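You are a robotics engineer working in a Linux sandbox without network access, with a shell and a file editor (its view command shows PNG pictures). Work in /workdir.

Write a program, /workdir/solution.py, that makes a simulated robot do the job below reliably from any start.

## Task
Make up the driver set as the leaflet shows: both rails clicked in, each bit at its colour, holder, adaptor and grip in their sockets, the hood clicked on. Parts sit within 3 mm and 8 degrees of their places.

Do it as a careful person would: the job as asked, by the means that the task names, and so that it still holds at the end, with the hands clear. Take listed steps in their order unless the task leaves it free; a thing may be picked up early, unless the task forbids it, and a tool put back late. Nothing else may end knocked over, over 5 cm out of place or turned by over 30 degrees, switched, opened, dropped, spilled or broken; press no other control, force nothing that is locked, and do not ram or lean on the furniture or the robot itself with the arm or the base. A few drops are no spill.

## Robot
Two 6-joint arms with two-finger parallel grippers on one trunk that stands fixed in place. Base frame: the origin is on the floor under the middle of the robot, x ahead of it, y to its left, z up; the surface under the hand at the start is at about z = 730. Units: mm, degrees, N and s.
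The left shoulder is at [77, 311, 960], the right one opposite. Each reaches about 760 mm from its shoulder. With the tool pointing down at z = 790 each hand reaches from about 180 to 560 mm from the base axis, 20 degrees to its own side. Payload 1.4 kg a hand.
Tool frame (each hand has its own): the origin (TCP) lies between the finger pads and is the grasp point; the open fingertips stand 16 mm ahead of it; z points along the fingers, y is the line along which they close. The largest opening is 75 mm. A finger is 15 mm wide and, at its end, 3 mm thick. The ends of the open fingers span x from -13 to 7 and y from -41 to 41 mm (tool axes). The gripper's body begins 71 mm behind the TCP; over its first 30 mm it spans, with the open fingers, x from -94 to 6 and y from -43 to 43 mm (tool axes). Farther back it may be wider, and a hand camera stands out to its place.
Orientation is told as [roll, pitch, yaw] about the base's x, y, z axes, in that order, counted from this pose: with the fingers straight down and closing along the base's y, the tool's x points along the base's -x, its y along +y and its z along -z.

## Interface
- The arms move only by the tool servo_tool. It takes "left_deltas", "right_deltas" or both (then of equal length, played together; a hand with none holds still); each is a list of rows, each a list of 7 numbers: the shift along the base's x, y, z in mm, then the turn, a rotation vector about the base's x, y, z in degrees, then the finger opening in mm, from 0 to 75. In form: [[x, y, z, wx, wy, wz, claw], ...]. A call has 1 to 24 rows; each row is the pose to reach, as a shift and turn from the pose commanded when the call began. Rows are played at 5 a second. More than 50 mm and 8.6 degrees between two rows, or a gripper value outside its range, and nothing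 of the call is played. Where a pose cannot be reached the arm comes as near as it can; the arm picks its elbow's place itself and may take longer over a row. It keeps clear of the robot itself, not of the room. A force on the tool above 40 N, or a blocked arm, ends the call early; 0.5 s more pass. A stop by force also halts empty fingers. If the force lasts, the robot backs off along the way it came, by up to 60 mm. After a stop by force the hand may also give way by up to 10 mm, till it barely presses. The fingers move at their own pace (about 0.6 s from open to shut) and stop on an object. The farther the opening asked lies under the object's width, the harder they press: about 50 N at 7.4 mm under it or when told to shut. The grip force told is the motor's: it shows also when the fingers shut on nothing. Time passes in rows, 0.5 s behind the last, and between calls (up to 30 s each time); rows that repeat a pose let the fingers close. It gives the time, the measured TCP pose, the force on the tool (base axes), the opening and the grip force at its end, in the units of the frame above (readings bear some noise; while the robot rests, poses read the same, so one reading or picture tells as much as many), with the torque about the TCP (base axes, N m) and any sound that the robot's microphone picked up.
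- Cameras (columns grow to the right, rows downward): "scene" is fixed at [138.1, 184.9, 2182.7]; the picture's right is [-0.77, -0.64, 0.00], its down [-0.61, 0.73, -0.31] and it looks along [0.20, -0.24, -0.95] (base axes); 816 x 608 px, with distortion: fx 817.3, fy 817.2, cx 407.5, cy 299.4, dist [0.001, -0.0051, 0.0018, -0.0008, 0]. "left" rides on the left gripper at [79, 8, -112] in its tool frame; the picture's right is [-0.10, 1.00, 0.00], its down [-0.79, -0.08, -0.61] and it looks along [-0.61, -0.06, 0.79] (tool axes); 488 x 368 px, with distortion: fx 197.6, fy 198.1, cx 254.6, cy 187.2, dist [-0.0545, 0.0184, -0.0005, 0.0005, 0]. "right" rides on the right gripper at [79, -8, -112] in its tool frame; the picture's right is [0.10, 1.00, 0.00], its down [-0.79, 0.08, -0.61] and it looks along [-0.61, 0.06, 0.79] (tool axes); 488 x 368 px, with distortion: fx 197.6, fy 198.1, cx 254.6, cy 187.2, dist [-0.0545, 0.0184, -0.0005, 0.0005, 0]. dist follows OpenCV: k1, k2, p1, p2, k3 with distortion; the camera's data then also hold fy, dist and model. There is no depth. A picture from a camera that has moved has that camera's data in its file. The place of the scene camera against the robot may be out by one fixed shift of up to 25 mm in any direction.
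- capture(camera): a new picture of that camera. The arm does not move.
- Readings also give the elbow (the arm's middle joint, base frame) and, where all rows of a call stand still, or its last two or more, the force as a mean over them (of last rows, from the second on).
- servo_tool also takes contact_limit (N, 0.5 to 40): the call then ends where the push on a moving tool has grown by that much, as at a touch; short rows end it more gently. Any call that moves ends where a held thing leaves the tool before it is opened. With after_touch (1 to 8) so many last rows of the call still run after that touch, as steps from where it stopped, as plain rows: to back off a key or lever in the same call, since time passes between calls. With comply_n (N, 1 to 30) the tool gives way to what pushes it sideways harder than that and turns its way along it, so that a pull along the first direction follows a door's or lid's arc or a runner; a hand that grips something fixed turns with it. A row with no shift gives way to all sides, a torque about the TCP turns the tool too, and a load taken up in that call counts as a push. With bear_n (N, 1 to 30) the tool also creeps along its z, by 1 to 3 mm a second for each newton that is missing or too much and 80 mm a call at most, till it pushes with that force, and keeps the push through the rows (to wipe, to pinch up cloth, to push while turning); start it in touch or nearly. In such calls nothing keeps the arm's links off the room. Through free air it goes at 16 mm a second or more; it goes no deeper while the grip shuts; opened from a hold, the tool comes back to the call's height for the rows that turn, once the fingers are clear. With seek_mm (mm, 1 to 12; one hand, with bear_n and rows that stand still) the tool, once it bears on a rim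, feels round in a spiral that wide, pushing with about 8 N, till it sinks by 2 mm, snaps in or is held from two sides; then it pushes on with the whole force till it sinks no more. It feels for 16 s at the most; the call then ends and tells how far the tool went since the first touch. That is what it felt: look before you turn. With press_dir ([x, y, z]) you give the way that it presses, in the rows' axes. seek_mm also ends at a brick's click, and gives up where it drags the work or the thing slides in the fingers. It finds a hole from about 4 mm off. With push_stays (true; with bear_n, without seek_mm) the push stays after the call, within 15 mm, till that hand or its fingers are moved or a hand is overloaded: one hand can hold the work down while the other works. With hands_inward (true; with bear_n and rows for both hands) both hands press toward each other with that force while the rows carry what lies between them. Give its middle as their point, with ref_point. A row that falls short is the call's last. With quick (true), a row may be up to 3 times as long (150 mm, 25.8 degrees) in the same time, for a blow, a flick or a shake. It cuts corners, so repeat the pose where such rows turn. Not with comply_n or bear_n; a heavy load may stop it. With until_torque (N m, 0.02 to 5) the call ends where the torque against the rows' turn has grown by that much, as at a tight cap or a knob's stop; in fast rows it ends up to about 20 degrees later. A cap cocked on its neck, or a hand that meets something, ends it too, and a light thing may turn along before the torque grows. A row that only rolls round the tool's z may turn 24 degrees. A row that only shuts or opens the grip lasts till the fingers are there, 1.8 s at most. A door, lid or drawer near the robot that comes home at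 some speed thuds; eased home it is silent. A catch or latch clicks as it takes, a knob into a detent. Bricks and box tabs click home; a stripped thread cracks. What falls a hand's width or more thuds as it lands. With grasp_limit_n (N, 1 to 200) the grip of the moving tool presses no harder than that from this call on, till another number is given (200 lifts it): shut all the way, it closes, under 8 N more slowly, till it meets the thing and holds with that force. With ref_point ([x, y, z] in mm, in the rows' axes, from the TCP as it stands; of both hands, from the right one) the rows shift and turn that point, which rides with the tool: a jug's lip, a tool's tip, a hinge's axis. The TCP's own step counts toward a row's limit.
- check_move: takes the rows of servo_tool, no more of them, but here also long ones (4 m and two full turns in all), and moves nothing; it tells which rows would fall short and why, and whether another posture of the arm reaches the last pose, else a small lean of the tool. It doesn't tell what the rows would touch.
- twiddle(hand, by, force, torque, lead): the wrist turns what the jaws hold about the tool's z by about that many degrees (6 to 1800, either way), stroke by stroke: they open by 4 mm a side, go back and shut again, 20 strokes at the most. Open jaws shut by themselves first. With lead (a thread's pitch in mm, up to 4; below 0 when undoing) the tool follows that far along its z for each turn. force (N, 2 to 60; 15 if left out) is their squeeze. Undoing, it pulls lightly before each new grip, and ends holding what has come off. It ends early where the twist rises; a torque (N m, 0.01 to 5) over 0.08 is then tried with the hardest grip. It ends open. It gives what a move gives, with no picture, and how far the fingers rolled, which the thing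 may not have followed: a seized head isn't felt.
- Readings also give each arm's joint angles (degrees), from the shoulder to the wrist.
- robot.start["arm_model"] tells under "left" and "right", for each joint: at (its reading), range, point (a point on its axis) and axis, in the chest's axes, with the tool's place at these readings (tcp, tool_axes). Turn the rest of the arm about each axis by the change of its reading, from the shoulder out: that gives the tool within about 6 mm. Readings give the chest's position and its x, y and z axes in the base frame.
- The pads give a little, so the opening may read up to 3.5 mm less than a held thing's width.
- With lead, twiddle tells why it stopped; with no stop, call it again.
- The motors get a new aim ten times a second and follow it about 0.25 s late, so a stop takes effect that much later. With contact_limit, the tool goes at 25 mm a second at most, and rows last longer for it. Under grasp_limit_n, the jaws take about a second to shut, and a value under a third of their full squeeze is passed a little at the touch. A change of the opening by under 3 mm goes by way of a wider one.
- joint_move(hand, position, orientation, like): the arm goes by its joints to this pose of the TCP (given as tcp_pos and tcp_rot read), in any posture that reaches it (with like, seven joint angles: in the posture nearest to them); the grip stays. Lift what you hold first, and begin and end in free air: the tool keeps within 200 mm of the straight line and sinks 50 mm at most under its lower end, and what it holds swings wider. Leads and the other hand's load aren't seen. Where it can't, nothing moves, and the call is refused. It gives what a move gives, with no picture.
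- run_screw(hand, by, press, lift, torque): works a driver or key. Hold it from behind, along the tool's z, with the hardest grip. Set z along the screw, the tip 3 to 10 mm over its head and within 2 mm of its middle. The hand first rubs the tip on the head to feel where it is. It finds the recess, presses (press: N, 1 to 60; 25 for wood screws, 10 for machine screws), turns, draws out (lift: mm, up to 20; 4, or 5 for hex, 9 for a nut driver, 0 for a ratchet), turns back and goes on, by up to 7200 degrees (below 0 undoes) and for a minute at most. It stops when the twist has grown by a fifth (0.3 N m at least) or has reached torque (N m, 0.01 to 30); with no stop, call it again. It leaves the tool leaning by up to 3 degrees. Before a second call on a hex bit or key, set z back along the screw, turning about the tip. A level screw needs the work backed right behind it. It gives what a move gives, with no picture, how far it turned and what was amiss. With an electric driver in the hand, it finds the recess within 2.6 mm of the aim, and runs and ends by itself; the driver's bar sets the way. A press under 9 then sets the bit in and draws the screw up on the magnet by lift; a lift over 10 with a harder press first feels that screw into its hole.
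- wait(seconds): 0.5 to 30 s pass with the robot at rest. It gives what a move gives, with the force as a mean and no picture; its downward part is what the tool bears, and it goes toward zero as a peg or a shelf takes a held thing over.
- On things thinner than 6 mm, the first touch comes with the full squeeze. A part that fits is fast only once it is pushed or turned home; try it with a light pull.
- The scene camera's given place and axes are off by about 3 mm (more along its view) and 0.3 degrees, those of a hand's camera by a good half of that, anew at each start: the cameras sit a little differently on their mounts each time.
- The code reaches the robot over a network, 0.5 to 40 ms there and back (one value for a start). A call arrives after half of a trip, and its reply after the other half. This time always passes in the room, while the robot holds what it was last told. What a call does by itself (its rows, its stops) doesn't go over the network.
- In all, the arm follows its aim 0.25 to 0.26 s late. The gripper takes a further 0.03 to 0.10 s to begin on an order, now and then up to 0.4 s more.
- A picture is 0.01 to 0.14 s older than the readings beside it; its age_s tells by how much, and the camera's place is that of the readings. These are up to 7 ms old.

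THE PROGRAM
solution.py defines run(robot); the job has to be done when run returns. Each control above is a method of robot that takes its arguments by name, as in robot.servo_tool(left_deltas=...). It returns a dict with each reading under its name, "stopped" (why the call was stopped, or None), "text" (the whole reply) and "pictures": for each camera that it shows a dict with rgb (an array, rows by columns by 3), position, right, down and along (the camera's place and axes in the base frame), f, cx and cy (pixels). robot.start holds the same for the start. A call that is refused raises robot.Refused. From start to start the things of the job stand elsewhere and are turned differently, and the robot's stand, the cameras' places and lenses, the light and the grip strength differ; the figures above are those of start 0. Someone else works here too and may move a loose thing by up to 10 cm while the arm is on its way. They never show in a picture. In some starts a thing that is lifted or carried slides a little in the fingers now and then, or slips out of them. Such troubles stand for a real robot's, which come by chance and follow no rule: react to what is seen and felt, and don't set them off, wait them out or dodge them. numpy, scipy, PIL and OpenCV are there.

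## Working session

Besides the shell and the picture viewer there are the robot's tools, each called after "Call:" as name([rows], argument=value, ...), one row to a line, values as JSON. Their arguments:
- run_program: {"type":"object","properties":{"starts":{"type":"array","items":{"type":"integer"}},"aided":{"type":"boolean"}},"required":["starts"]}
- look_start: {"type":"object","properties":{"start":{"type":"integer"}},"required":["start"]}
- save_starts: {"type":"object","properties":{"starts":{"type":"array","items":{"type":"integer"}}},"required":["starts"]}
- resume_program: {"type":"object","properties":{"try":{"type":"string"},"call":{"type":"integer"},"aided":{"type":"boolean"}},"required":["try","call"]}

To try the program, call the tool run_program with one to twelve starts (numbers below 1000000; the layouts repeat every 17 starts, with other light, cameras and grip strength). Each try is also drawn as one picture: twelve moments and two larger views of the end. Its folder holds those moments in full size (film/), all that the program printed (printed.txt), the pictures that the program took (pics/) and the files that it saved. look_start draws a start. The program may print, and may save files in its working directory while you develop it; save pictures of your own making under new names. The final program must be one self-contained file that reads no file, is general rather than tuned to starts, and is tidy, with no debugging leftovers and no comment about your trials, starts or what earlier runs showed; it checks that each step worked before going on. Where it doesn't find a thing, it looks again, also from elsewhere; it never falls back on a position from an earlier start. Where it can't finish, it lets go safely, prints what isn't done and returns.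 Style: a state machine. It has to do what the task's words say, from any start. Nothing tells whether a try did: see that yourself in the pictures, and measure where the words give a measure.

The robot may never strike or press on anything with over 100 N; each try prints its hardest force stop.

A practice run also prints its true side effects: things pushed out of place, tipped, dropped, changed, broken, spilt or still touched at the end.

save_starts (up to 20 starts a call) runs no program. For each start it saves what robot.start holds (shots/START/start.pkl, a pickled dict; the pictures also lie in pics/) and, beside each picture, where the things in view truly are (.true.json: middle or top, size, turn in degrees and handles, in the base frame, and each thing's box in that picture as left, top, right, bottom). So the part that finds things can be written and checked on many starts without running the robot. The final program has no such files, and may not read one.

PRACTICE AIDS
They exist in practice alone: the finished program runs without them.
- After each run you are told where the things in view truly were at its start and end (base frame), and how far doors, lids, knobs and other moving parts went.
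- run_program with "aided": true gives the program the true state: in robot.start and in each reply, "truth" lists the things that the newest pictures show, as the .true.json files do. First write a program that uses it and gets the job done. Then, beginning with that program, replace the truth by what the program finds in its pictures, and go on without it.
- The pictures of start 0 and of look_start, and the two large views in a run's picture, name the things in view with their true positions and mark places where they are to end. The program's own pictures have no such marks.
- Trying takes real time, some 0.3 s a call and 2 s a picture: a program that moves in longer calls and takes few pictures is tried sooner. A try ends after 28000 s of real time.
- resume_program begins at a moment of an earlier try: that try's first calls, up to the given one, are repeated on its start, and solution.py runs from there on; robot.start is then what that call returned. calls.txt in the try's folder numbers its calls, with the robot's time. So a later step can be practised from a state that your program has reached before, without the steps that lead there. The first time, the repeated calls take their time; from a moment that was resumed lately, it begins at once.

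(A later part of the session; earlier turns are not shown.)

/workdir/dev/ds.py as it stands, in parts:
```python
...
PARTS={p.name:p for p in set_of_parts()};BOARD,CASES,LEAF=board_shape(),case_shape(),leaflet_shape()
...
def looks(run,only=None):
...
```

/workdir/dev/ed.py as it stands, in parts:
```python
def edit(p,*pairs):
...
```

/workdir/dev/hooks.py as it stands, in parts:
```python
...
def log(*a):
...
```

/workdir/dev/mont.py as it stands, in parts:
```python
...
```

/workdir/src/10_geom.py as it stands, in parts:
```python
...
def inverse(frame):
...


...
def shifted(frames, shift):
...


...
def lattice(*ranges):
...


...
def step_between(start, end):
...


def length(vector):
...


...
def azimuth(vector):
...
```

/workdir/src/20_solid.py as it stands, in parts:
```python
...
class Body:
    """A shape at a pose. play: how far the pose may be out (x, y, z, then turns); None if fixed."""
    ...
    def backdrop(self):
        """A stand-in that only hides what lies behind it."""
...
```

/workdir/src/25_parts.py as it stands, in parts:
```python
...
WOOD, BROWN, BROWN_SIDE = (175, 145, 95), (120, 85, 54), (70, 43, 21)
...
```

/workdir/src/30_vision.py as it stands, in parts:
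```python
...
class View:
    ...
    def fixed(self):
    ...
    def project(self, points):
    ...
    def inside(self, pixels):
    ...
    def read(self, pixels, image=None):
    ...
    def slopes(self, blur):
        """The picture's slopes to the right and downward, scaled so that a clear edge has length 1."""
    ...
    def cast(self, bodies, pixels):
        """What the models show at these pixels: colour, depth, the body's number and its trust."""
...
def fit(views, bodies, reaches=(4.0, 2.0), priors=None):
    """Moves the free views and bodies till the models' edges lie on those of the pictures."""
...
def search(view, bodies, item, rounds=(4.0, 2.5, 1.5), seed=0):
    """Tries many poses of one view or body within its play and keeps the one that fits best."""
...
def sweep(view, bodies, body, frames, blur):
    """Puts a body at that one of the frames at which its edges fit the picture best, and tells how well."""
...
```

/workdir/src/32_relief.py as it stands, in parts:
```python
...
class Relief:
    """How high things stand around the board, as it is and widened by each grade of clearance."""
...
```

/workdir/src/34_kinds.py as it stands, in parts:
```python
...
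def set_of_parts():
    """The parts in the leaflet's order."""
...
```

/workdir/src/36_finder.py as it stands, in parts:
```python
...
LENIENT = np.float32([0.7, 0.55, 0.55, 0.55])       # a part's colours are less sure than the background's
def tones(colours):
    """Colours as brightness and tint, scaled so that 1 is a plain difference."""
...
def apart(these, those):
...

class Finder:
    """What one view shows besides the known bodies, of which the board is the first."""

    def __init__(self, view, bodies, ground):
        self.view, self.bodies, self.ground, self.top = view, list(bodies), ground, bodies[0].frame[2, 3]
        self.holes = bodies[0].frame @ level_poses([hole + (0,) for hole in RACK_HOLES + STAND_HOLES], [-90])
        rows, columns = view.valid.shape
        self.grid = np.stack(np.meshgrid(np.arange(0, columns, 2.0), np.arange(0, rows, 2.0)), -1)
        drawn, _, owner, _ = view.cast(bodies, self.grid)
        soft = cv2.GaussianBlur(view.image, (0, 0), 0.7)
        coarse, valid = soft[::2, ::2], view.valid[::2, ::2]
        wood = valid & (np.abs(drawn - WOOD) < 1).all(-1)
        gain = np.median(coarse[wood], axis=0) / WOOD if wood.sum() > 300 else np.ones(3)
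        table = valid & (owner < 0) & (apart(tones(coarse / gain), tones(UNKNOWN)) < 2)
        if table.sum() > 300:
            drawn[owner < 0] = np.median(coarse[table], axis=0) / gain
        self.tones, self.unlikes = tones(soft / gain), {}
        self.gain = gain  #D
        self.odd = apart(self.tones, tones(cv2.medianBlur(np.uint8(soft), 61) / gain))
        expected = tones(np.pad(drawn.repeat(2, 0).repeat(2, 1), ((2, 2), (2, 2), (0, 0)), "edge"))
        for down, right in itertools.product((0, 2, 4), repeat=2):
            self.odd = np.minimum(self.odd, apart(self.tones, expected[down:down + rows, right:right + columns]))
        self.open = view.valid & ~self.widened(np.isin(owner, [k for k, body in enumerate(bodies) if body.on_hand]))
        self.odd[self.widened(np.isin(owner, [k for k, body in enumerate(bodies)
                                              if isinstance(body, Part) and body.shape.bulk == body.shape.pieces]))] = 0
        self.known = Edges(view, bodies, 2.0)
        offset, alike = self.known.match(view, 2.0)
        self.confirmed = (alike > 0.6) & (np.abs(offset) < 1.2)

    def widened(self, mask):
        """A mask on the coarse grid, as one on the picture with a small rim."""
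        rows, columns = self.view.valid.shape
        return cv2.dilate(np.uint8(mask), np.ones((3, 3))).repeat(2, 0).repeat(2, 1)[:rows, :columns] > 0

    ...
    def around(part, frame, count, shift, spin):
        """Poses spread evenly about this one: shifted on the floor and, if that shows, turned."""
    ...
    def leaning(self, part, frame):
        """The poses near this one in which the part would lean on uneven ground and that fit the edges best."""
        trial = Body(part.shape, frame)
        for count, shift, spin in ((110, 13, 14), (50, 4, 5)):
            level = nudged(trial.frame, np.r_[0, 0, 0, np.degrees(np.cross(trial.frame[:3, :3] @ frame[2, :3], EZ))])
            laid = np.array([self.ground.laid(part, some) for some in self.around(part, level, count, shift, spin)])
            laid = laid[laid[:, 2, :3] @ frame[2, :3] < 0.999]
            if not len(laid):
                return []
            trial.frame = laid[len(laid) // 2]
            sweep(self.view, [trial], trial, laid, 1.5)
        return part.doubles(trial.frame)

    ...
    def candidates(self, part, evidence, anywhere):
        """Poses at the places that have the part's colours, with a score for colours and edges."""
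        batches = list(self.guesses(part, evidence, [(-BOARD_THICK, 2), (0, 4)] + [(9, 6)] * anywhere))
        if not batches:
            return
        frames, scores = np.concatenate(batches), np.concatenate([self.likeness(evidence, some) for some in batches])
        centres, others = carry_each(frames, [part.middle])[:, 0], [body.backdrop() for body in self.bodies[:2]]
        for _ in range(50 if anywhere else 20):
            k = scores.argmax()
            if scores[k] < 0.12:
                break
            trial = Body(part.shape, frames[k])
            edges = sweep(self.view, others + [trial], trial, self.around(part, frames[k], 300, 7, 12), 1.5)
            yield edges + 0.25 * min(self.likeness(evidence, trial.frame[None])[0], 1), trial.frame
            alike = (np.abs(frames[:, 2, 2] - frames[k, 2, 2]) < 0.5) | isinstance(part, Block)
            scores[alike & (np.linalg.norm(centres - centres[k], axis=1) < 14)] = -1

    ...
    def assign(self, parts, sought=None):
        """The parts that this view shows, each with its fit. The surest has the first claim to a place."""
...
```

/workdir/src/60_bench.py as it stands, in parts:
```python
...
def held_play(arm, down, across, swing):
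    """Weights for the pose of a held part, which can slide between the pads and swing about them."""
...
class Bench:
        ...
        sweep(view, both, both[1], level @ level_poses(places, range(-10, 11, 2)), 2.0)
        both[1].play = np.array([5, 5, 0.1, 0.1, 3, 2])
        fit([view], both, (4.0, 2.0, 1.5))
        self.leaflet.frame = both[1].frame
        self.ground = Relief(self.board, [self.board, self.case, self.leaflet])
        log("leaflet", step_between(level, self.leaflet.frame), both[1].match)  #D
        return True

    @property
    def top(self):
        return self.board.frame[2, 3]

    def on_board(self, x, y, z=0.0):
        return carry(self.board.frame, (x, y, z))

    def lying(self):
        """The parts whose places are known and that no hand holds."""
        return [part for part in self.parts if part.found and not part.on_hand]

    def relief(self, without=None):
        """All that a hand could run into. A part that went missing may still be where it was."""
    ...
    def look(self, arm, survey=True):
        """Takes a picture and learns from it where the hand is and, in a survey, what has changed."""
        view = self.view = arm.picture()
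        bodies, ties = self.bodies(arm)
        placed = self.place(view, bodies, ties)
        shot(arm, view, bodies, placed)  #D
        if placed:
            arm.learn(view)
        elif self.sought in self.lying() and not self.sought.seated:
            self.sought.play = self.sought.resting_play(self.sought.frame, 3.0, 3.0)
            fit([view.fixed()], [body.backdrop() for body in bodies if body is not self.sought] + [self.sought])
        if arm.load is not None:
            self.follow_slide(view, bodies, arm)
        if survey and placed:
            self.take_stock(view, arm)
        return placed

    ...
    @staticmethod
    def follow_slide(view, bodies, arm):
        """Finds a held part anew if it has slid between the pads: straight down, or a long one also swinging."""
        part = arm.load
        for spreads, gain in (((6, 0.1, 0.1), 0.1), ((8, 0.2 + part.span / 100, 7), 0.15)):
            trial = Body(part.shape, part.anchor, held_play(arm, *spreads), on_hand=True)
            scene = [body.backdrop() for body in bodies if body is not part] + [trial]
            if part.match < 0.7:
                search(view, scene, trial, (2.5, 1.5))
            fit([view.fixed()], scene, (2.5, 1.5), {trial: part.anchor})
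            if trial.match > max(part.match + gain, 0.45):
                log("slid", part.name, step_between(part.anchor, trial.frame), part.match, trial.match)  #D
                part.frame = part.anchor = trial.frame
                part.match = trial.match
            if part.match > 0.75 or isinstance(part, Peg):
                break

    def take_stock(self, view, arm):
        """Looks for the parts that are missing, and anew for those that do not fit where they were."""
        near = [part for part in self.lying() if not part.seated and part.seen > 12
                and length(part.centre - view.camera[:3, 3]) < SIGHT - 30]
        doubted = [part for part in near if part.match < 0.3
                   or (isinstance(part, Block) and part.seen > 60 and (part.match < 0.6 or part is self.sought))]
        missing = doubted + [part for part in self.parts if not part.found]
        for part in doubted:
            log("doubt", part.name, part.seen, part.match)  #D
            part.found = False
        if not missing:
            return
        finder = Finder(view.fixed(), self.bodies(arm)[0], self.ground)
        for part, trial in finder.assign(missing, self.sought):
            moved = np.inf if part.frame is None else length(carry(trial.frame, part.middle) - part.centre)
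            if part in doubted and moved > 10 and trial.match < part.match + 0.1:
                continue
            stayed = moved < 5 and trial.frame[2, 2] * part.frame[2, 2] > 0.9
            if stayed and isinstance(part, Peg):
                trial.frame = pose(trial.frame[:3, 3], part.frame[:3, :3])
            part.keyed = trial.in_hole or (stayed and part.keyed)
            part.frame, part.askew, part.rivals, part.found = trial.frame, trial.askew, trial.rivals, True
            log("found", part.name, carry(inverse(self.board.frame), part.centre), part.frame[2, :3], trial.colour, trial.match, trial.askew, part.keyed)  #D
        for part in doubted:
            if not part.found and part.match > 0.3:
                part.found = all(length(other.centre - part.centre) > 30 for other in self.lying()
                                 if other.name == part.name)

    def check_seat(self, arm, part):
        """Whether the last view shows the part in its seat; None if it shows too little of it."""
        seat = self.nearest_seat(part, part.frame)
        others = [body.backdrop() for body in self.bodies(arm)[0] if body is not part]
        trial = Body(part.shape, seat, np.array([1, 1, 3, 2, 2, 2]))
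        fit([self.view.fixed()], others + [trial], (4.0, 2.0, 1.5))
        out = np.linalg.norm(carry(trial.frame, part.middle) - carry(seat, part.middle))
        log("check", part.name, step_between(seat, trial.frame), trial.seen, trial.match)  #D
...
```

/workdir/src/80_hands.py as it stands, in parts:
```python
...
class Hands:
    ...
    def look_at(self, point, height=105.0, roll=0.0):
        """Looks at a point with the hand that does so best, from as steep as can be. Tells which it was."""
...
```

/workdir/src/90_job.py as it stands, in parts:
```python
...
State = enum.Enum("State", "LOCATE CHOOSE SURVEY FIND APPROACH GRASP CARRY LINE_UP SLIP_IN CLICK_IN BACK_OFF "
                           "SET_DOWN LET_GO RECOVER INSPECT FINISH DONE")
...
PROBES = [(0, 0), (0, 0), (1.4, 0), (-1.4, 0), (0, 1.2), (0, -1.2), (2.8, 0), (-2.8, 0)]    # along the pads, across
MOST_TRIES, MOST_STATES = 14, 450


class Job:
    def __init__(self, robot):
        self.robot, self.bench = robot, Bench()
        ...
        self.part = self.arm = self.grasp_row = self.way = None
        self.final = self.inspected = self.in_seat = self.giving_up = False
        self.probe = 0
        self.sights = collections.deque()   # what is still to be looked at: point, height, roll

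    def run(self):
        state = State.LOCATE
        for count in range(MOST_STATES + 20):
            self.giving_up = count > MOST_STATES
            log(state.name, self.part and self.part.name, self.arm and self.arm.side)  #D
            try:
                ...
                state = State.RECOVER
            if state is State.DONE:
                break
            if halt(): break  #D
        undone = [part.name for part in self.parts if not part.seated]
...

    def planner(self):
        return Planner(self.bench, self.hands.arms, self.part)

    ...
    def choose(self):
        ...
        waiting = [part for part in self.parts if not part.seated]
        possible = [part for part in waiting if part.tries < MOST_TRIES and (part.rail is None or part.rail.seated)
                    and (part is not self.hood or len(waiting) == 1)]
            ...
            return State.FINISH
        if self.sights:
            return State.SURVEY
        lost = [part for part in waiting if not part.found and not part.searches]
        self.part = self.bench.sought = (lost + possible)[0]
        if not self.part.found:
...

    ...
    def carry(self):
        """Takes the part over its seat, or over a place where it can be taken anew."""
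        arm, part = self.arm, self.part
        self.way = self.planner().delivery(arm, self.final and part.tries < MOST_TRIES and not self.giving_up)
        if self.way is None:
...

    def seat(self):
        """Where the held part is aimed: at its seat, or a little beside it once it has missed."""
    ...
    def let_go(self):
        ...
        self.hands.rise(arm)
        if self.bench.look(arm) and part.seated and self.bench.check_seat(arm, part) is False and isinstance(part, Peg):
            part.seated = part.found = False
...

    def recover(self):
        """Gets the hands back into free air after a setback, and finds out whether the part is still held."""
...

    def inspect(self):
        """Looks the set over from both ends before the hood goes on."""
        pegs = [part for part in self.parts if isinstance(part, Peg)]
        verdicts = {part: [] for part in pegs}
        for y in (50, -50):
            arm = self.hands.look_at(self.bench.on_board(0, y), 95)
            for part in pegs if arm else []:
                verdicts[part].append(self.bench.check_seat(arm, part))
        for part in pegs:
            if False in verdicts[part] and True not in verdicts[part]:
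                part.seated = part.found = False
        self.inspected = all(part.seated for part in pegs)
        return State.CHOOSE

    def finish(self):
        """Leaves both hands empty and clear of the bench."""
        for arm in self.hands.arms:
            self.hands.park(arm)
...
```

```bash
cd /workdir/dev; cat t33.py; cat hooks.py; cat ed.py; cat fake.py; cat show.sh
```

```text
from lib import *
rows=sum([pickle.load(open(f'/workdir/v/pres{k}.pkl','rb')) for k in(0,1)],[])
for n in dict.fromkeys(r[0] for r in rows):
    o='%-11s'%n
    for there in(True,False):
        R=np.array([r[2:7]+r[9:] for r in rows if r[0]==n and r[1]==there and r[2]>=12]).reshape(-1,6)
        if len(R): o+=' | %s n%d match %s pres %s'%('IN ' if there else 'OUT',len(R),np.percentile(R[:,1],(0,5,50) if there else(50,95,100)),np.percentile(R[:,2],(0,5,50) if there else(50,95,100)))+(' out%.1f'%R[:,5].max())*there
    print(o)
import pickle,os,time,numpy as np
from rig import Rig,Replay
S=dict(out=None,rig=None,shots=None,t0=time.time(),quiet=False)
def fmt(a):
    if isinstance(a,np.ndarray): return '['+' '.join('%.1f'%x if abs(x)>=1.5 else '%.2f'%x for x in a.ravel())+']'
    if isinstance(a,(float,np.floating)): return '%.2f'%a
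    return str(a)
LIMIT=eval(open('/workdir/dev/limit.txt').read())
def halt():
    if S['out'] is None: return False
    r=S['rig'];return S.get('setbacks',0)>=LIMIT['setbacks'] or r.n>LIMIT['calls'] or time.time()-S['t0']>LIMIT['real'] or os.path.exists('/workdir/STOP')
def log(*a):
    if a and a[0]=='SETBACK': S['setbacks']=S.get('setbacks',0)+1
    if S['quiet']: return
    r=S['rig'];line=('%d '%r.n if r else '')+' '.join(fmt(x) for x in a)
    if S['out']: print(line,file=S['out'],flush=True)
    else: print(line)
def wrap(robot):
    if isinstance(robot,Replay): S['rig']=robot;return robot
    S['rig']=Rig(robot);S['out']=open('out.txt','w');S['shots']=open('shots.pkl','wb');return S['rig']
def shot(arm,view,bodies,placed):
    if S['out'] or S.get('verbose'): log('  look',arm.side[0],'LOST' if not placed else '','m',view.match,'n',int(view.seen),'a',view.attempt,('held %.2f'%arm.load.match) if arm.load is not None else '',truth(arm,view,bodies))
    if S['shots']:
        pickle.dump(dict(n=S['rig'].n,side=arm.side,frame=view.frame,mount=view.mount,opening=arm.opening,placed=placed,prior=arm.true,fixed=[b.frame for b in bodies[:3]],parts=[(b.name,b.frame,b.on_hand,b.used,b.seen,b.match) for b in bodies[4:]]),S['shots']);S['shots'].flush()
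def finish(): log('END cpu %.0f real %.0f'%(time.process_time(),time.time()-S['t0']))

TN={'rail':'bit rail','holder':'silver bit holder','adaptor':'gold socket adaptor','grip':'stubby grip','hood':'clear hood'}
def truth(arm,view,bodies):
    T=getattr(S['rig'],'last',{}).get('truth') or [];p=arm.load
    for t in T:
        if t['name']=='driver set board': S['board']=np.array(t['centre'])-(40,0,2)
    if p is None or 'board' not in S: return ''
    f=view.frame@p.frame;c=f[:3,:3]@p.middle+f[:3,3]-bodies[0].frame[:3,3];c=bodies[0].frame[:3,:3].T@c+S['board']
    E=[(np.array(t['centre'])-c,t) for t in T if t['name']==TN.get(p.name,p.name.replace(' bit',' collar bit'))]
    if not E: return ''
    e,t=min(E,key=lambda x:np.linalg.norm(x[0]));return 'TRUE-EST '+fmt(e)+' tilt %s/%.0f'%(t.get('tilt',0),np.degrees(np.arccos(min(f[2,2],1))))
def edit(p,*pairs):
    p='/workdir/src/'+p;s=open(p).read()
    for a,b in pairs:
        if isinstance(a,tuple):
            i=s.index(a[0]);j=s.index(a[1],i) if a[1] else len(s);s=s[:i]+b+s[j:]
        else:
            assert s.count(a)==1,(p,a,s.count(a));s=s.replace(a,b)
    open(p,'w').write(s)
# a smoke test: replay recorded calls until the program asks for something else
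from lib import *
import hooks
from rig import Replay,Halt
try: run(Replay(sys.argv[1]))
except Halt as e: print(e)
#!/bin/bash
# show.sh RUN from to : compact log
awk -v a=$2 -v b=$3 '$1>=a && $1<=b' /workdir/runs/$1/out.txt | grep -v -E 'CHOOSE|look . +m (0.[6-9].|1.00) n [0-9]* a 0 +$' | sed -E 's/  +/ /g; s/([ [-])0\.([0-9])/\1.\2/g; s/ a 0//; s/TRUE-EST/TE/' | cut -c1-140
```

```bash
cd /workdir/dev; cat t19.py; cat t16.py; cat t36.py; cat t30.py
```

```text
from ds import *
rows=[];t0=time.time();N=0
for run in eval(sys.argv[1]):
    for s,v,B,K,T in looks(run):
        F=Finder(v,B,Relief(B[0],B[:3]));op=F.open.copy();P=set_of_parts();got=[];N+=1
        for p,t in F.assign(P):
            c=carry(t.frame,p.middle);E=[(length(c-carry(f,p.middle)),k) for k,(n,f,_) in enumerate(T) if n==p.name];e,k=min(E)
            up=T[k][2].get('tilt',0);ang=angle_between(t.frame[:3,2],EZ)
            if e<8: got.append(k)
            rows.append(dict(run=run,n=s['n'],name=p.name,e=e,ang=abs(ang-up),colour=t.colour,match=t.match,seen=t.seen,sight=t.sight,d=length(c-v.camera[:3,3]),askew=t.askew,frame=t.frame,through=t.through,hole=t.in_hole,px=v.project(c),up=t.frame[2,2]))
        for k,(n,f,_) in enumerate(T):
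            c=carry(f,PARTS[n].middle);px=v.project(carry(f,PARTS[n].shape.cloud))
            if k not in got and v.inside(px).all() and op[tuple(px.T[::-1].astype(int))].mean()>.85 and length(c-v.camera[:3,3])<295: rows.append(dict(run=run,n=s['n'],name=n,e=None,d=length(c-v.camera[:3,3])))
pickle.dump(rows,open(f'/workdir/v/det{sys.argv[2]}.pkl','wb'));print((time.time()-t0)/N)
from lib import *
rows=sum([pickle.load(open(f'/workdir/v/det{k}.pkl','rb')) for k in(0,1)],[])
f=lambda r:'%d/%d/t%d/n%d/d%d%s%s%s'%(100*r['colour'],100*r['match'],100*r['through'],r['seen'],r['d'],'A'*int(r['askew']),'H'*int(r['hole']),'L'*int(r['up']<.7))
m=lambda r:r['match']+.5*min(r['colour'],1)
for n in dict.fromkeys(sorted(r['name'] for r in rows)):
    R=[r for r in rows if r['name']==n];g=[r for r in R if r['e'] is not None and r['e']<8 and r['ang']<30];b=[r for r in R if r['e'] is not None and not(r['e']<8 and r['ang']<30)]
    print(n,'hit',len(g),'e%.1f/%.1f'%(np.median([r['e'] for r in g]),max(r['e'] for r in g)) if g else '','missed',[r['run'][9:]+':%d'%r['n'] for r in R if r['e'] is None][:8],'worst',*[f(r) for r in sorted(g,key=m)[:4]],'\n     FALSE',len(b),*[f(r)+'(%s:%d e%d)'%(r['run'][9:],r['n'],r['e']) for r in sorted(b,key=m)[::-1][:4]])
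from ds import *
p=PARTS['rail']
for key,c0 in eval(sys.argv[1]):
  r,n=key.split(':')
  for s,v,B,K,T in looks('014_start'+r,[int(n)]):
    F=Finder(v,B,Relief(B[0],B[:3]));st=F.settle;bo=lambda f:carry(inverse(B[0].frame),carry(f,p.middle)).round();print(key)
    def spy(part,start,*a,**k):
        t=st(part,start,*a,**k)
        if length(bo(start)[:2]-c0)<25 and (start[2,2]>.7 or t.match>.6): print(bo(start),round(azimuth(start[:,0])%180),'->',bo(t.frame),round(azimuth(t.frame[:,0])%180),t.frame[:3,2].round(2),'c%.2f m%.2f merit%.2f rank%.2f n%d'%(t.colour,t.match,t.merit,t.rank,t.seen),t.askew,t.among,t.credible)
        return t
    F.settle=spy;F.on_floors(p,True)
# sought-part finder on chosen looks: error against the nearest truth; rivals are carried on within a run
from ds import *
p=PARTS[sys.argv[1]];last=None
for key in eval(sys.argv[2]):
    r,n=key.split(':');run=r if '_' in r else '014_start'+r
    if run!=last: P=[q for q in set_of_parts() if q.name==p.name];last=run
    for s,v,B,K,T in looks(run,[int(n)]):
        t0=time.time();F=Finder(v,B,Relief(B[0],B[:3]));o=key
        for q,t in F.assign(P,P[0]):
            q.rivals=t.rivals if len(sys.argv)>3 else []
            c=carry(t.frame,p.middle);o+=' | %s e%.0f up%s c%.2f m%.2f %s r%d'%(carry(inverse(B[0].frame),c).round(),min(length(c-carry(f,p.middle)) for n,f,_ in T if n==p.name),t.frame[:3,2].round(1),t.colour,t.match,'A'*t.askew,len(t.rivals))
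        print(o,'%.1fs'%(time.time()-t0))
```

```bash
cd /workdir/dev; cat t32.py; cat ds.py; export OMP_NUM_THREADS=1 OPENBLAS_NUM_THREADS=1; python3 t33.py
```

```text
# presence of seated pegs: present vs absent hypotheses
from ds import *
import re
def presence(view,others,trial,gain):
    px=view.project(carry(trial.frame,trial.shape.cloud));lo,hi=px.min(0),px.max(0)
    grid=lattice(np.arange(lo[0],hi[0],max(1,(hi[0]-lo[0])/30)),np.arange(lo[1],hi[1],max(1,(hi[1]-lo[1])/30)))[None]
    behind=view.cast(others,grid)[0];colour,_,owner,trust=view.cast(others+[trial],grid)
    mine=(owner==len(others))&view.inside(grid)&(trust>TR)
    if mine.sum()<3: return 0,0,0
    shown=tones(view.read(grid)[mine]/gain)
    a,b=apart(shown,tones(behind[mine])).clip(0,3),apart(shown*LENIENT,tones(colour[mine])*LENIENT).clip(0,3)
    area=mine.sum()*max(1,(hi[0]-lo[0])/30)*max(1,(hi[1]-lo[1])/30)
    return np.mean(a-b),np.mean(b),area
TR=.12
rows=[]
for run in eval(sys.argv[1]):
    ns=sorted({int(l.split()[0]) for l in open(f'/workdir/runs/{run}/out.txt') if ' check ' in l})
    for s,v,B,K,T in looks(run,ns):
        F=Finder(v,B,Relief(B[0],B[:3]));gain=F.gain
        names=[p[0] for p in s['parts']]
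        for p in set_of_parts():
            if not isinstance(p,Peg): continue
            seat=B[1].frame@p.seat;k=[i for i,n in enumerate(names) if n==p.name]
            there=bool(k) and length(K[k[0]].frame[:3,3]-seat[:3,3])<4
            if run=='020_start9' and p.name=='purple bit': there=False
            others=[b.backdrop() for b in B]+[b.backdrop() for i,b in enumerate(K) if i not in k and not(run=='020_start9' and names[i]=='purple bit')]
            if p.rail is not None and sum(n=='rail' and length(b.frame[:3,3]-B[1].frame[:3,3])<60 for n,b in zip(names,K))<2: continue
            if not v.inside(v.project(carry(seat,p.middle))): continue
            t=Body(p.shape,seat,np.array([1,1,3,2,2,2]));fit([v],others+[t],(4.,2.,1.5))
            rows.append((p.name,there,t.seen,t.match,*presence(v,others,t,gain),run,s['n'],length(carry(t.frame,p.middle)-carry(seat,p.middle))))
pickle.dump(rows,open(f'/workdir/v/pres{sys.argv[2]}.pkl','wb'))
from lib import *
from rig import load
import hooks;hooks.S['quiet']=True
TN={'rail':'bit rail','holder':'silver bit holder','adaptor':'gold socket adaptor','grip':'stubby grip','hood':'clear hood'}
def tname(n): return TN.get(n,n.replace(' bit',' collar bit'))
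PARTS={p.name:p for p in set_of_parts()};BOARD,CASES,LEAF=board_shape(),case_shape(),leaflet_shape()
def tframe(p,t,flip=1):
    tilt=t.get('tilt',0);ax=turn(EZ*t['yaw'])@(turn(EX*tilt*flip) if isinstance(p,Block) else turn(EY*tilt*flip))
    return pose(np.array(t['centre'])-ax@p.middle,ax)
def looks(run,only=None):
    C=load(f'/workdir/runs/{run}/calls.pkl');s0=int(run.split('start')[1])%17;known={}
    for c in C:
        for t in c[2].get('truth',[]) or []:
            if 'centre' in t: known[(t['name'],*np.round(t['centre']))]=t
    for s in load(f'/workdir/runs/{run}/shots.pkl'):
        if only and s['n'] not in only: continue
        v=View(C[s['n']][2]['pictures'][s['side']],s['frame'],s['mount']);M=s['fixed'][0]@pose(-np.array(CASE[s0]+(740,)))
        B=[Body(BOARD,s['fixed'][0]),Body(CASES,s['fixed'][1]),Body(LEAF,s['fixed'][2],used=False),Body(finger_shape(s['opening']),np.eye(4),on_hand=True,used=False)]
        K=[Body(PARTS[n].shape,f,None,h,u) for n,f,h,u,_,_ in s['parts']]
        T=[(n,M@tframe(p,t),t) for n,p in PARTS.items() for t in known.values() if t['name']==tname(n)]
        yield s,v,B,K,T
RUNS14=[f'014_start{k}' for k in(4,8,15,0,12,7,14,16)]
if __name__=='__main__':
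    run,ks,sc=sys.argv[1],eval(sys.argv[2]),float(sys.argv[3]);crop=eval(sys.argv[5]) if len(sys.argv)>5 else None;raw=len(sys.argv)>6
    ims=[];L=[]
    for s,v,B,K,T in looks(run,ks):
        if raw: B=[Body(BOARD,pose((0,0,-1e4)))];K=[]
        ims.append(overlay(v,B+K,sc,crop));L.append(s['n'])
    mont(ims,int(sys.argv[4]),1,'/workdir/v/a.png',L)
holder      | IN  n23 match [0.33 0.34 0.56] pres [0.67 0.72 1.37] out2.1 | OUT n28 match [0.16 0.63 0.85] pres [-0.32  0.42  0.65]
adaptor     | IN  n19 match [0.49 0.54 0.66] pres [0.47 0.55 1.64] out1.1 | OUT n43 match [0.18 0.29 0.32] pres [-0.7  -0.19 -0.13]
yellow bit  | IN  n37 match [0.65 0.7  0.86] pres [0.19 0.99 1.62] out1.8 | OUT n12 match [0.23 0.47 0.49] pres [-1.85 -0.96 -0.92]
green bit   | IN  n40 match [0.6  0.65 0.85] pres [0.66 0.76 1.26] out1.4 | OUT n16 match [0.31 0.48 0.5 ] pres [-1.65 -1.03 -0.72]
blue bit    | IN  n37 match [0.56 0.64 0.84] pres [0.26 0.41 1.05] out1.4 | OUT n18 match [0.37 0.56 0.57] pres [-1.87 -1.3  -1.23]
purple bit  | IN  n26 match [0.54 0.61 0.82] pres [0.34 0.47 1.28] out1.3 | OUT n26 match [0.31 0.5  0.51] pres [-1.61 -0.93 -0.66]
pink bit    | IN  n31 match [0.6  0.64 0.85] pres [1.15 1.27 1.55] out1.6 | OUT n20 match [0.24 0.4  0.52] pres [-1.48 -0.92 -0.88]
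white bit   | IN  n26 match [0.4  0.45 0.7 ] pres [-0.07  0.14  1.19] out2.3 | OUT n22 match [0.19 0.35 0.49] pres [-0.79 -0.07 -0.  ]
grip        | IN  n13 match [0.44 0.49 0.63] pres [0.62 0.64 0.87] out3.0 | OUT n42 match [0.31 0.4  0.65] pres [-0.65  0.17  0.43]
red bit     | IN  n37 match [0.64 0.65 0.83] pres [-1.18  0.31  1.27] out1.8 | OUT n3 match [0.25 0.27 0.27] pres [-1.47 -1.38 -1.37]
orange bit  | IN  n35 match [0.58 0.62 0.81] pres [0.44 0.91 1.59] out1.6 | OUT n7 match [0.22 0.26 0.28] pres [-1.53 -0.79 -0.68]
```

```bash
cd /workdir/dev; cat > /tmp/e1.py <<'EOF'
from ed import edit
edit('36_finder.py',
('''class Finder:
''','''def colour_gain(view, bodies):
    """How the camera renders each colour, told by the board's wood."""
    grid = lattice(*(range(0, size, 6) for size in view.valid.shape[::-1]))[None]
    wood = view.inside(grid) & (np.abs(view.cast(bodies, grid)[0] - WOOD) < 1).all(-1)
    return np.median(view.read(grid)[wood], axis=0) / WOOD if wood.sum() > 30 else np.ones(3)


def presence(view, bodies, body, gain):
    """How much more the picture's colours are those of a body than those of what lies behind it."""
    pixels = view.project(carry(body.frame, body.shape.cloud))
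    grid = lattice(*np.linspace(pixels.min(0), pixels.max(0), 25).T)[None]
    own, _, owner, trust = view.cast(bodies + [body], grid)
    mine = (owner == len(bodies)) & view.inside(grid) & (trust > 0.12)
    shown, own, behind = (tones(colours[mine]) for colours in (view.read(grid) / gain, own, view.cast(bodies, grid)[0]))
    return np.sum(apart(shown, behind).clip(0, 3) - apart(shown * LENIENT, own * LENIENT).clip(0, 3)) / (len(own) + 1)


class Finder:
'''),
('''        wood = valid & (np.abs(drawn - WOOD) < 1).all(-1)
        gain = np.median(coarse[wood], axis=0) / WOOD if wood.sum() > 300 else np.ones(3)
''','''        gain = colour_gain(view, bodies)
'''),
('''        self.gain = gain  #D
''',''))
edit('60_bench.py',
('self.follow_slide(view, bodies, arm)','self.follow_slide(view, bodies, arm, 0.1 if survey else 0.2)'),
(('    def follow_slide','    def take_stock'),'''    def follow_slide(view, bodies, arm, margin):
        """Finds a held part anew if it has slid between the pads: straight down, or a long one also swinging.
        The new pose has to fit better by the margin."""
        part = arm.load
        for spreads, more in (((6, 0.1, 0.1), 0), ((8, 0.2 + part.span / 100, 7), 0.05)):
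            trial = Body(part.shape, part.anchor, held_play(arm, *spreads), on_hand=True)
            scene = [body.backdrop() for body in bodies if body is not part] + [trial]
            if part.match < 0.7:
                search(view, scene, trial, (2.5, 1.5))
            fit([view.fixed()], scene, (2.5, 1.5), {trial: part.anchor})
            if trial.match > max(part.match + margin + more, 0.45) and trial.seen * trial.match > part.seen * part.match + 1.5:
                log("slid", part.name, step_between(part.anchor, trial.frame), part.match, trial.match, part.seen, trial.seen)  #D
                part.frame = part.anchor = trial.frame
                part.seen, part.match = trial.seen, trial.match
            if part.match > 0.75 or isinstance(part, Peg):
                break

'''),
(('    def check_seat',None),'''    def check_seats(self, arm, parts):
        """What the last view tells of each of these seated parts that it shows: how plainly its colours are there,
        and by what step it is off its seat."""
        view, bodies, told = self.view.fixed(), self.bodies(arm)[0], {}
        gain = colour_gain(view, bodies)
        for part in parts:
            others = [body.backdrop() for body in bodies if body is not part]
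            trial = Body(part.shape, part.frame, np.array([1, 1, 3, 2, 2, 2]))
            fit([view], others + [trial], (4.0, 2.0, 1.5))
            if trial.seen > 12:
                told[part] = np.r_[presence(view, others, trial, gain), carry(trial.frame, part.middle) - part.centre]
                log("check", part.name, told[part], trial.seen, trial.match)  #D
        return told
'''))
edit('90_job.py',
('''        self.final = self.inspected = self.in_seat = self.giving_up = False
        self.probe = 0
''','''        self.final = self.inspected = self.in_seat = False
        self.probe = self.states = 0
'''),
('''        state = State.LOCATE
        for count in range(MOST_STATES + 20):
            self.giving_up = count > MOST_STATES
''','''        state, grace = State.LOCATE, GRACE
        while state is not State.DONE and grace > 0:
            self.states += 1
            grace -= self.giving_up
'''),
('''            if state is State.DONE:
                break
''',''),
('MOST_TRIES, MOST_STATES = 14, 450\n','''MOST_TRIES, MOST_STATES = 16, 450
GRACE = 20                                  # states for putting a part down and getting clear, when giving up
PRESENT, SEATED = 0.2, 2.8                  # how plainly a part has to show in its seat, and how near to it
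'''),
('''    def planner(self):''','''    @property
    def giving_up(self):
        return self.states > MOST_STATES or any(part.tries > MOST_TRIES and not part.seated for part in self.parts)

    def planner(self):'''),
(('        possible = [part','        if self.sights:'),'''        if not waiting or self.giving_up:
            return State.FINISH
'''),
('(lost + possible)[0]','(lost + waiting)[0]'),
('self.final and part.tries < MOST_TRIES and not self.giving_up','self.final and not self.giving_up'),
(('        if self.bench.look(arm) and part.seated','    def recover'),'''        if self.bench.look(arm) and part.seated and isinstance(part, Peg):
            for told in self.bench.check_seats(arm, [part]).values():
                if told[0] < PRESENT or length(told[1:]) > SEATED:
                    return State.INSPECT
        return State.CHOOSE

'''),
(('    def inspect','    def finish'),'''    def inspect(self):
        """Looks the set over from three places. What is missing or stands proud has to be done again."""
        pegs = [part for part in self.parts if isinstance(part, Peg)]
        verdicts = collections.defaultdict(list)
        for y in (60, 0, -60):
            arm = self.hands.look_at(self.bench.on_board(0, y), 95)
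            for part, told in self.bench.check_seats(arm, [peg for peg in pegs if peg.seated]).items() if arm else []:
                verdicts[part].append(told)
        for part, told in verdicts.items():
            shows, *off = np.median(told, axis=0)
            part.found = shows > PRESENT
            part.seated = part.found and length(off) < SEATED
            part.frame = shifted(part.frame, off)
        self.inspected = all(part.seated for part in pegs)
        return State.CHOOSE

'''))
EOF
python3 /tmp/e1.py 2>&1 || PYTHONPATH=. python3 /tmp/e1.py; cd ..; python3 build.py; cd dev; export OMP_NUM_THREADS=1 OPENBLAS_NUM_THREADS=1; timeout 300 python3 fake.py 020_start1 | tail -20
```

```text
Traceback (most recent call last):
  File "/tmp/e1.py", line 1, in <module>
    from ed import edit
ModuleNotFoundError: No module named 'ed'
2231 lines
0 LOCATE None None
1 board [477.3 -77.1 735.1] 0.54
1 leaflet [239.9 90.9 -10.0 -0.22 1.10 -2.9] 0.81
1 CHOOSE None None
1 SURVEY None None
7 calib left [-0.41 -0.62 -1.24 -0.03 -0.01 0.04] 1.00
8 found pink bit [-20.2 260.1 24.7] [0.00 0.00 1.00] 0.92 0.95 False True
8 found purple bit [39.8 220.4 24.7] [0.00 -0.00 1.00] 0.85 0.97 False True
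8 found white bit [40.1 300.4 24.8] [0.00 0.00 1.00] 0.71 0.98 False True
8 found red bit [39.9 260.4 24.7] [0.00 0.00 1.00] 0.80 0.85 False True
8 found orange bit [-19.9 219.6 24.8] [-0.00 0.00 1.00] 0.64 0.87 False True
8 found yellow bit [40.2 179.5 24.8] [-0.00 -0.00 1.00] 0.86 0.71 False True
8 found green bit [-20.3 300.2 24.8] [0.00 -0.00 1.00] 1.00 0.53 False True
8 CHOOSE None None
8 SURVEY None None
9 SETBACK the hand fell short
9 RECOVER None None
diverged at 10: joint_move, was capture
```

```bash
cd /workdir/dev; export OMP_NUM_THREADS=1 OPENBLAS_NUM_THREADS=1; python3 t36.py '[("15:13",(193,-27)),("15:25",(193,-27))]'; python3 ds.py 014_start15 '[13,25]' 1.6 2 None raw
```

```text
15:13
15:25
[187. -35.   7.] 96 -> [188. -29.   7.] 94 [ 0. -0.  1.] c1.10 m0.48 merit0.72 rank1.93 n113 False False False
[187. -34.   4.] 98 -> [187. -37.   4.] 98 [0.51 0.07 0.86] c1.12 m0.51 merit0.83 rank2.04 n109 True False False
[183. -30.   7.] 94 -> [187. -30.   7.] 94 [-0.  0.  1.] c1.07 m0.45 merit0.68 rank1.87 n114 False False False
[181. -39.   7.] 98 -> [183. -38.   8.] 93 [0.61 0.03 0.79] c1.19 m0.50 merit0.64 rank1.66 n58 True False False
[181.  -7.   7.] 104 -> [185.  -6.   7.] 95 [-0. -0.  1.] c0.88 m0.50 merit0.72 rank1.86 n89 False False False
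[180. -18.   8.] 98 -> [182. -22.   6.] 99 [0.55 0.08 0.83] c0.87 m0.49 merit0.63 rank1.80 n98 True False False
[194. -20.  -3.] 87 -> [199. -23.  -3.] 97 [ 0. -0.  1.] c1.12 m0.35 merit0.85 rank1.93 n102 False False False
[186. -36.   4.] 95 -> [188. -37.   3.] 95 [0.54 0.09 0.83] c1.16 m0.57 merit0.80 rank2.04 n107 True False False
```

View /workdir/v/a.png

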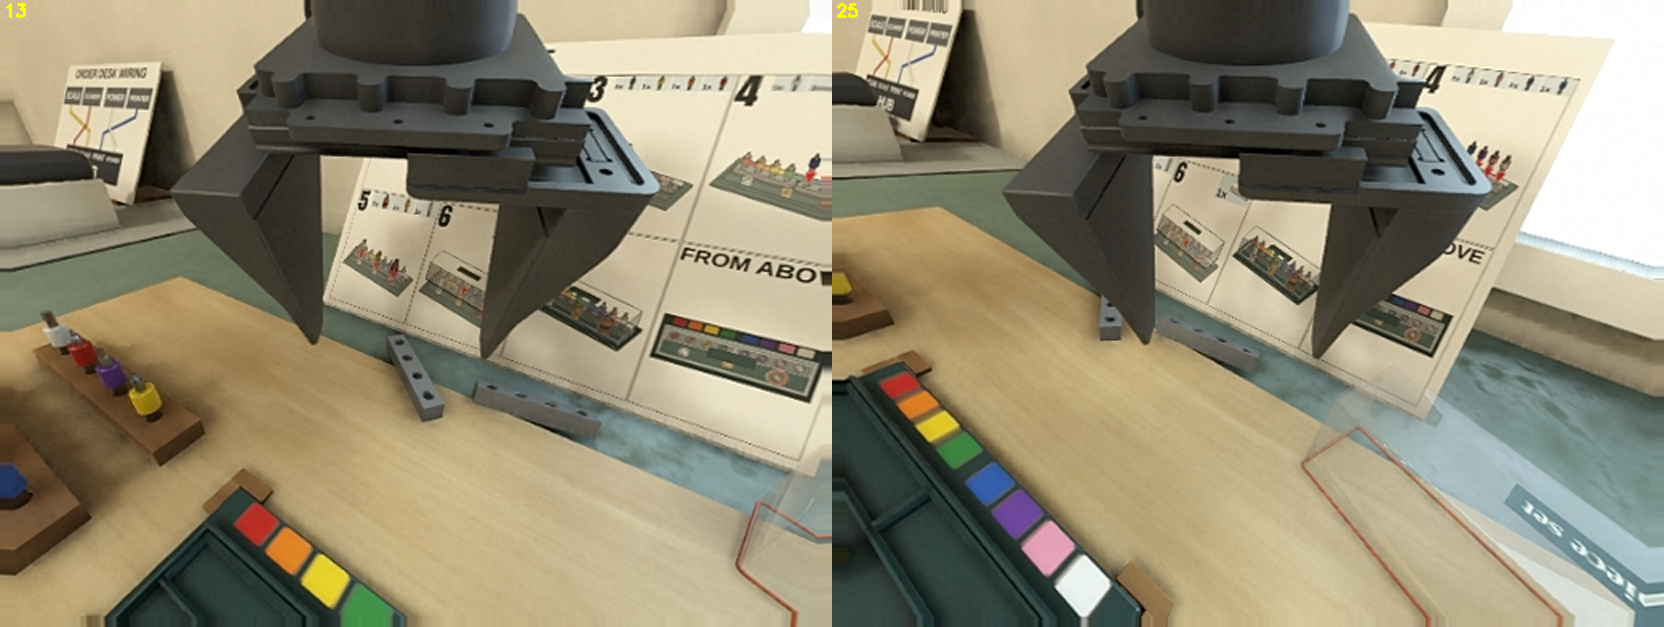

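```bash
cd /workdir/dev; export OMP_NUM_THREADS=1 OPENBLAS_NUM_THREADS=1; cat > t39.py <<'EOF'
from ds import *
p=PARTS['rail']
for key,c0 in eval(sys.argv[1]):
  r,n=key.split(':')
  for s,v,B,K,T in looks('014_start'+r,[int(n)]):
    F=Finder(v,B,Relief(B[0],B[:3]));st=F.settle;bo=lambda f:carry(inverse(B[0].frame),carry(f,p.middle)).round();print(key)
    for n_,f,t in T:
        if n_=='rail': print('true',bo(f),round(azimuth(f[:,0])%180),f[:3,2].round(2))
    def spy(part,start,*a,**k):
        t=st(part,start,*a,**k)
        if length(bo(start)[:2]-c0)<30 and (start[2,2]>.7 or t.match>.55): print(bo(start),round(azimuth(start[:,0])%180),'->',bo(t.frame),round(azimuth(t.frame[:,0])%180),t.frame[:3,2].round(2),'c%.2f m%.2f merit%.2f rank%.2f n%d'%(t.colour,t.match,t.merit,t.rank,t.seen),t.askew,t.among,t.credible)
        return t
    F.settle=spy;P=[q for q in set_of_parts() if q.name=='rail']
    cd=F.candidates
    def spy2(*a):
        L=list(cd(*a));print([(round(s,2),*bo(f)[:2].astype(int).tolist()) for s,f in sorted(L,key=lambda x:-x[0])[:7]]);return L
    F.candidates=spy2
    for q,t in F.assign(P,P[1]): print('GOT',bo(t.frame))
EOF
python3 t39.py '[("15:13",(193,-27))]'; cat t38.py
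```

```text
15:13
true [173.  66.   7.] 48 [0. 0. 1.]
true [193. -27.   3.] 104 [0.32 0.08 0.95]
[(np.float64(0.81), 171, 66), (np.float64(0.61), 182, 70), (np.float64(0.6), 182, 78), (np.float64(0.59), 183, 134), (np.float64(0.57), 186, 118), (np.float64(0.51), 182, 94), (np.float64(0.49), 192, 126)]
[(np.float64(0.81), 171, 66), (np.float64(0.65), 198, 86), (np.float64(0.61), 182, 70), (np.float64(0.6), 182, 78), (np.float64(0.59), 183, 134), (np.float64(0.57), 186, 118), (np.float64(0.55), 162, 56)]
GOT [173.  66.   7.]
[(np.float64(0.47), 184, -20), (np.float64(0.46), 182, 140), (np.float64(0.44), 195, 143), (np.float64(0.41), 186, 9), (np.float64(0.4), 200, -31), (np.float64(0.39), 190, 127), (np.float64(0.39), 183, 114)]
[184. -20.   7.] 90 -> [188. -28.   7.] 92 [-0.  0.  1.] c0.50 m0.31 merit0.29 rank1.43 n142 False False False
[183. -18.   6.] 91 -> [185. -24.   6.] 90 [-0.57 -0.09 -0.82] c0.53 m0.66 merit0.45 rank1.70 n95 True False False
[183. -18.   6.] 91 -> [183. -22.   5.] 94 [0.58 0.09 0.81] c0.58 m0.51 merit0.37 rank1.62 n125 True False False
[187.  -7.   4.] 97 -> [186.  -8.   6.] 96 [0.43 0.03 0.9 ] c0.35 m0.48 merit0.47 rank1.70 n124 True False False
[200. -31.  -3.] 99 -> [199. -28.  -3.] 92 [ 0. -0.  1.] c0.58 m0.34 merit0.63 rank1.77 n125 False False False
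[190. -26.   3.] 95 -> [190. -26.   2.] 96 [-0.46 -0.03 -0.89] c0.57 m0.57 merit0.56 rank1.76 n93 True False False
[190. -26.   3.] 95 -> [189. -27.   4.] 94 [0.43 0.02 0.9 ] c0.60 m0.55 merit0.59 rank1.87 n130 True False False
from ds import *
p=PARTS['rail'];ims=[];L=[]
for s,v,B,K,T in looks('014_start15',[13,25]):
    G=Relief(B[0],B[:3]);F=Finder(v,B,G);ev=F.evidence(p)
    f=G.laid(p,B[0].frame@pose((193,-27,0),turn(EZ*104)));print('laid',carry(inverse(B[0].frame),carry(f,p.middle)),f[:3,2])
    t=F.settle(p,f,ev,askew=True);print(carry(inverse(B[0].frame),carry(t.frame,p.middle)),t.frame[:3,2],t.match,t.merit,t.colour,t.seen)
    for st in ((203,-28,-10),(187,-28,0)):
        g=F.leaning(p,B[0].frame@pose(st,turn(EZ*104)));print(' leaning',carry(inverse(B[0].frame),carry(g,p.middle)),g[:3,2])
    x,y=v.project(carry(f,p.middle))
    for bb in ([Body(p.shape,f)]+[b.backdrop() for b in B],[t]+[b.backdrop() for b in B],[Body(BOARD,pose((0,0,-1e4)))]): ims.append(overlay(v,bb,4,(x-50,y-30,x+50,y+30),gamma=1));L.append(s['n'])
mont(ims,3,1,'/workdir/v/a.png',L)
```

```bash
cd /workdir/dev; export OMP_NUM_THREADS=1 OPENBLAS_NUM_THREADS=1 PYTHONPATH=/workdir/dev; cat > /tmp/e1.py <<'EOF'
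from ed import edit
edit('36_finder.py',
('''        self.confirmed = (alike > 0.6) & (np.abs(offset) < 1.2)
''','''        self.confirmed = (alike > 0.6) & (np.abs(offset) < 1.2)
        explained = np.zeros((rows, columns), np.uint8)
        explained[tuple(np.round(self.known.pixels[self.confirmed]).astype(int).T[::-1])] = 1
        self.rest = copy.copy(view)         # the view without the edges that are explained
        self.rest.blurred = {1.5: view.slopes(1.5) * (1 - cv2.dilate(explained, np.ones((5, 5))))[..., None]}
'''),
('sweep(self.view, [trial], trial, laid, 1.5)','sweep(self.rest, [trial], trial, np.concatenate([self.around(part, some, 20, shift / 4, spin / 4) for some in laid]), 1.5)'),
('sweep(self.view, others + [trial], trial,','sweep(self.rest, others + [trial], trial,'))
EOF
python3 /tmp/e1.py; cat lib.py | head -20;  python3 t39.py '[("15:13",(193,-27)),("15:25",(193,-27))]'
```

```text
import glob,pickle,json,sys,time,os
for _f in sorted(glob.glob('/workdir/src/*.py')): exec(compile(open(_f).read(),_f,'exec'))
from mont import mont
np.set_printoptions(precision=2,suppress=True,linewidth=180)
CASE={0:(520,-130),1:(470,-80),2:(520,-30),3:(470,-130),4:(470,-80),5:(520,-80),6:(470,-130),7:(470,20),8:(470,-80),9:(470,-30),10:(470,-30),11:(470,20),12:(520,20),13:(470,-80),14:(520,-130),15:(470,-130),16:(470,20)}
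def tcp(o,side): return pose(o[side+'_tcp_pos'],Rotation.from_euler('xyz',o[side+'_tcp_rot'],degrees=True).as_matrix()@TOOL_DOWN)
def overlay(view,bodies,scale=3,crop=None,rot=True,gamma=0.8):
    im=(255*(view.image/255)**gamma).astype(np.uint8)[:,:,::-1]
    im=cv2.resize(im,None,fx=scale,fy=scale,interpolation=cv2.INTER_CUBIC)
    e=Edges(view,bodies)
    if len(e.local):
        off,al=e.match(view,2.)
        for p,o,a in zip(e.pixels,off,al):
            c=(0,255,0) if a>.55 and abs(o)<.5 else (0,255,255) if a>.55 and abs(o)<1 else (0,0,255)
            cv2.circle(im,tuple(np.round(((p+.5)*scale-.5)*4).astype(int)),4,c,-1,cv2.LINE_AA,2)
    if crop is not None:
        x0,y0,x1,y1=[max(0,int(v*scale)) for v in crop];im=im[y0:y1,x0:x1]
    return np.ascontiguousarray(im[::-1,::-1] if rot else im)Traceback (most recent call last):
  File "/workdir/dev/t39.py", line 1, in <module>
    from ds import *
  File "/workdir/dev/ds.py", line 1, in <module>
    from lib import *
  File "/workdir/dev/lib.py", line 2, in <module>
    for _f in sorted(glob.glob('/workdir/src/*.py')): exec(compile(open(_f).read(),_f,'exec'))
                                                      ~~~~^^^^^^^^^^^^^^^^^^^^^^^^^^^^^^^^^^^^
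  File "/workdir/src/10_geom.py", line 7, in <module>
    import cv2
ModuleNotFoundError: No module named 'cv2'
```

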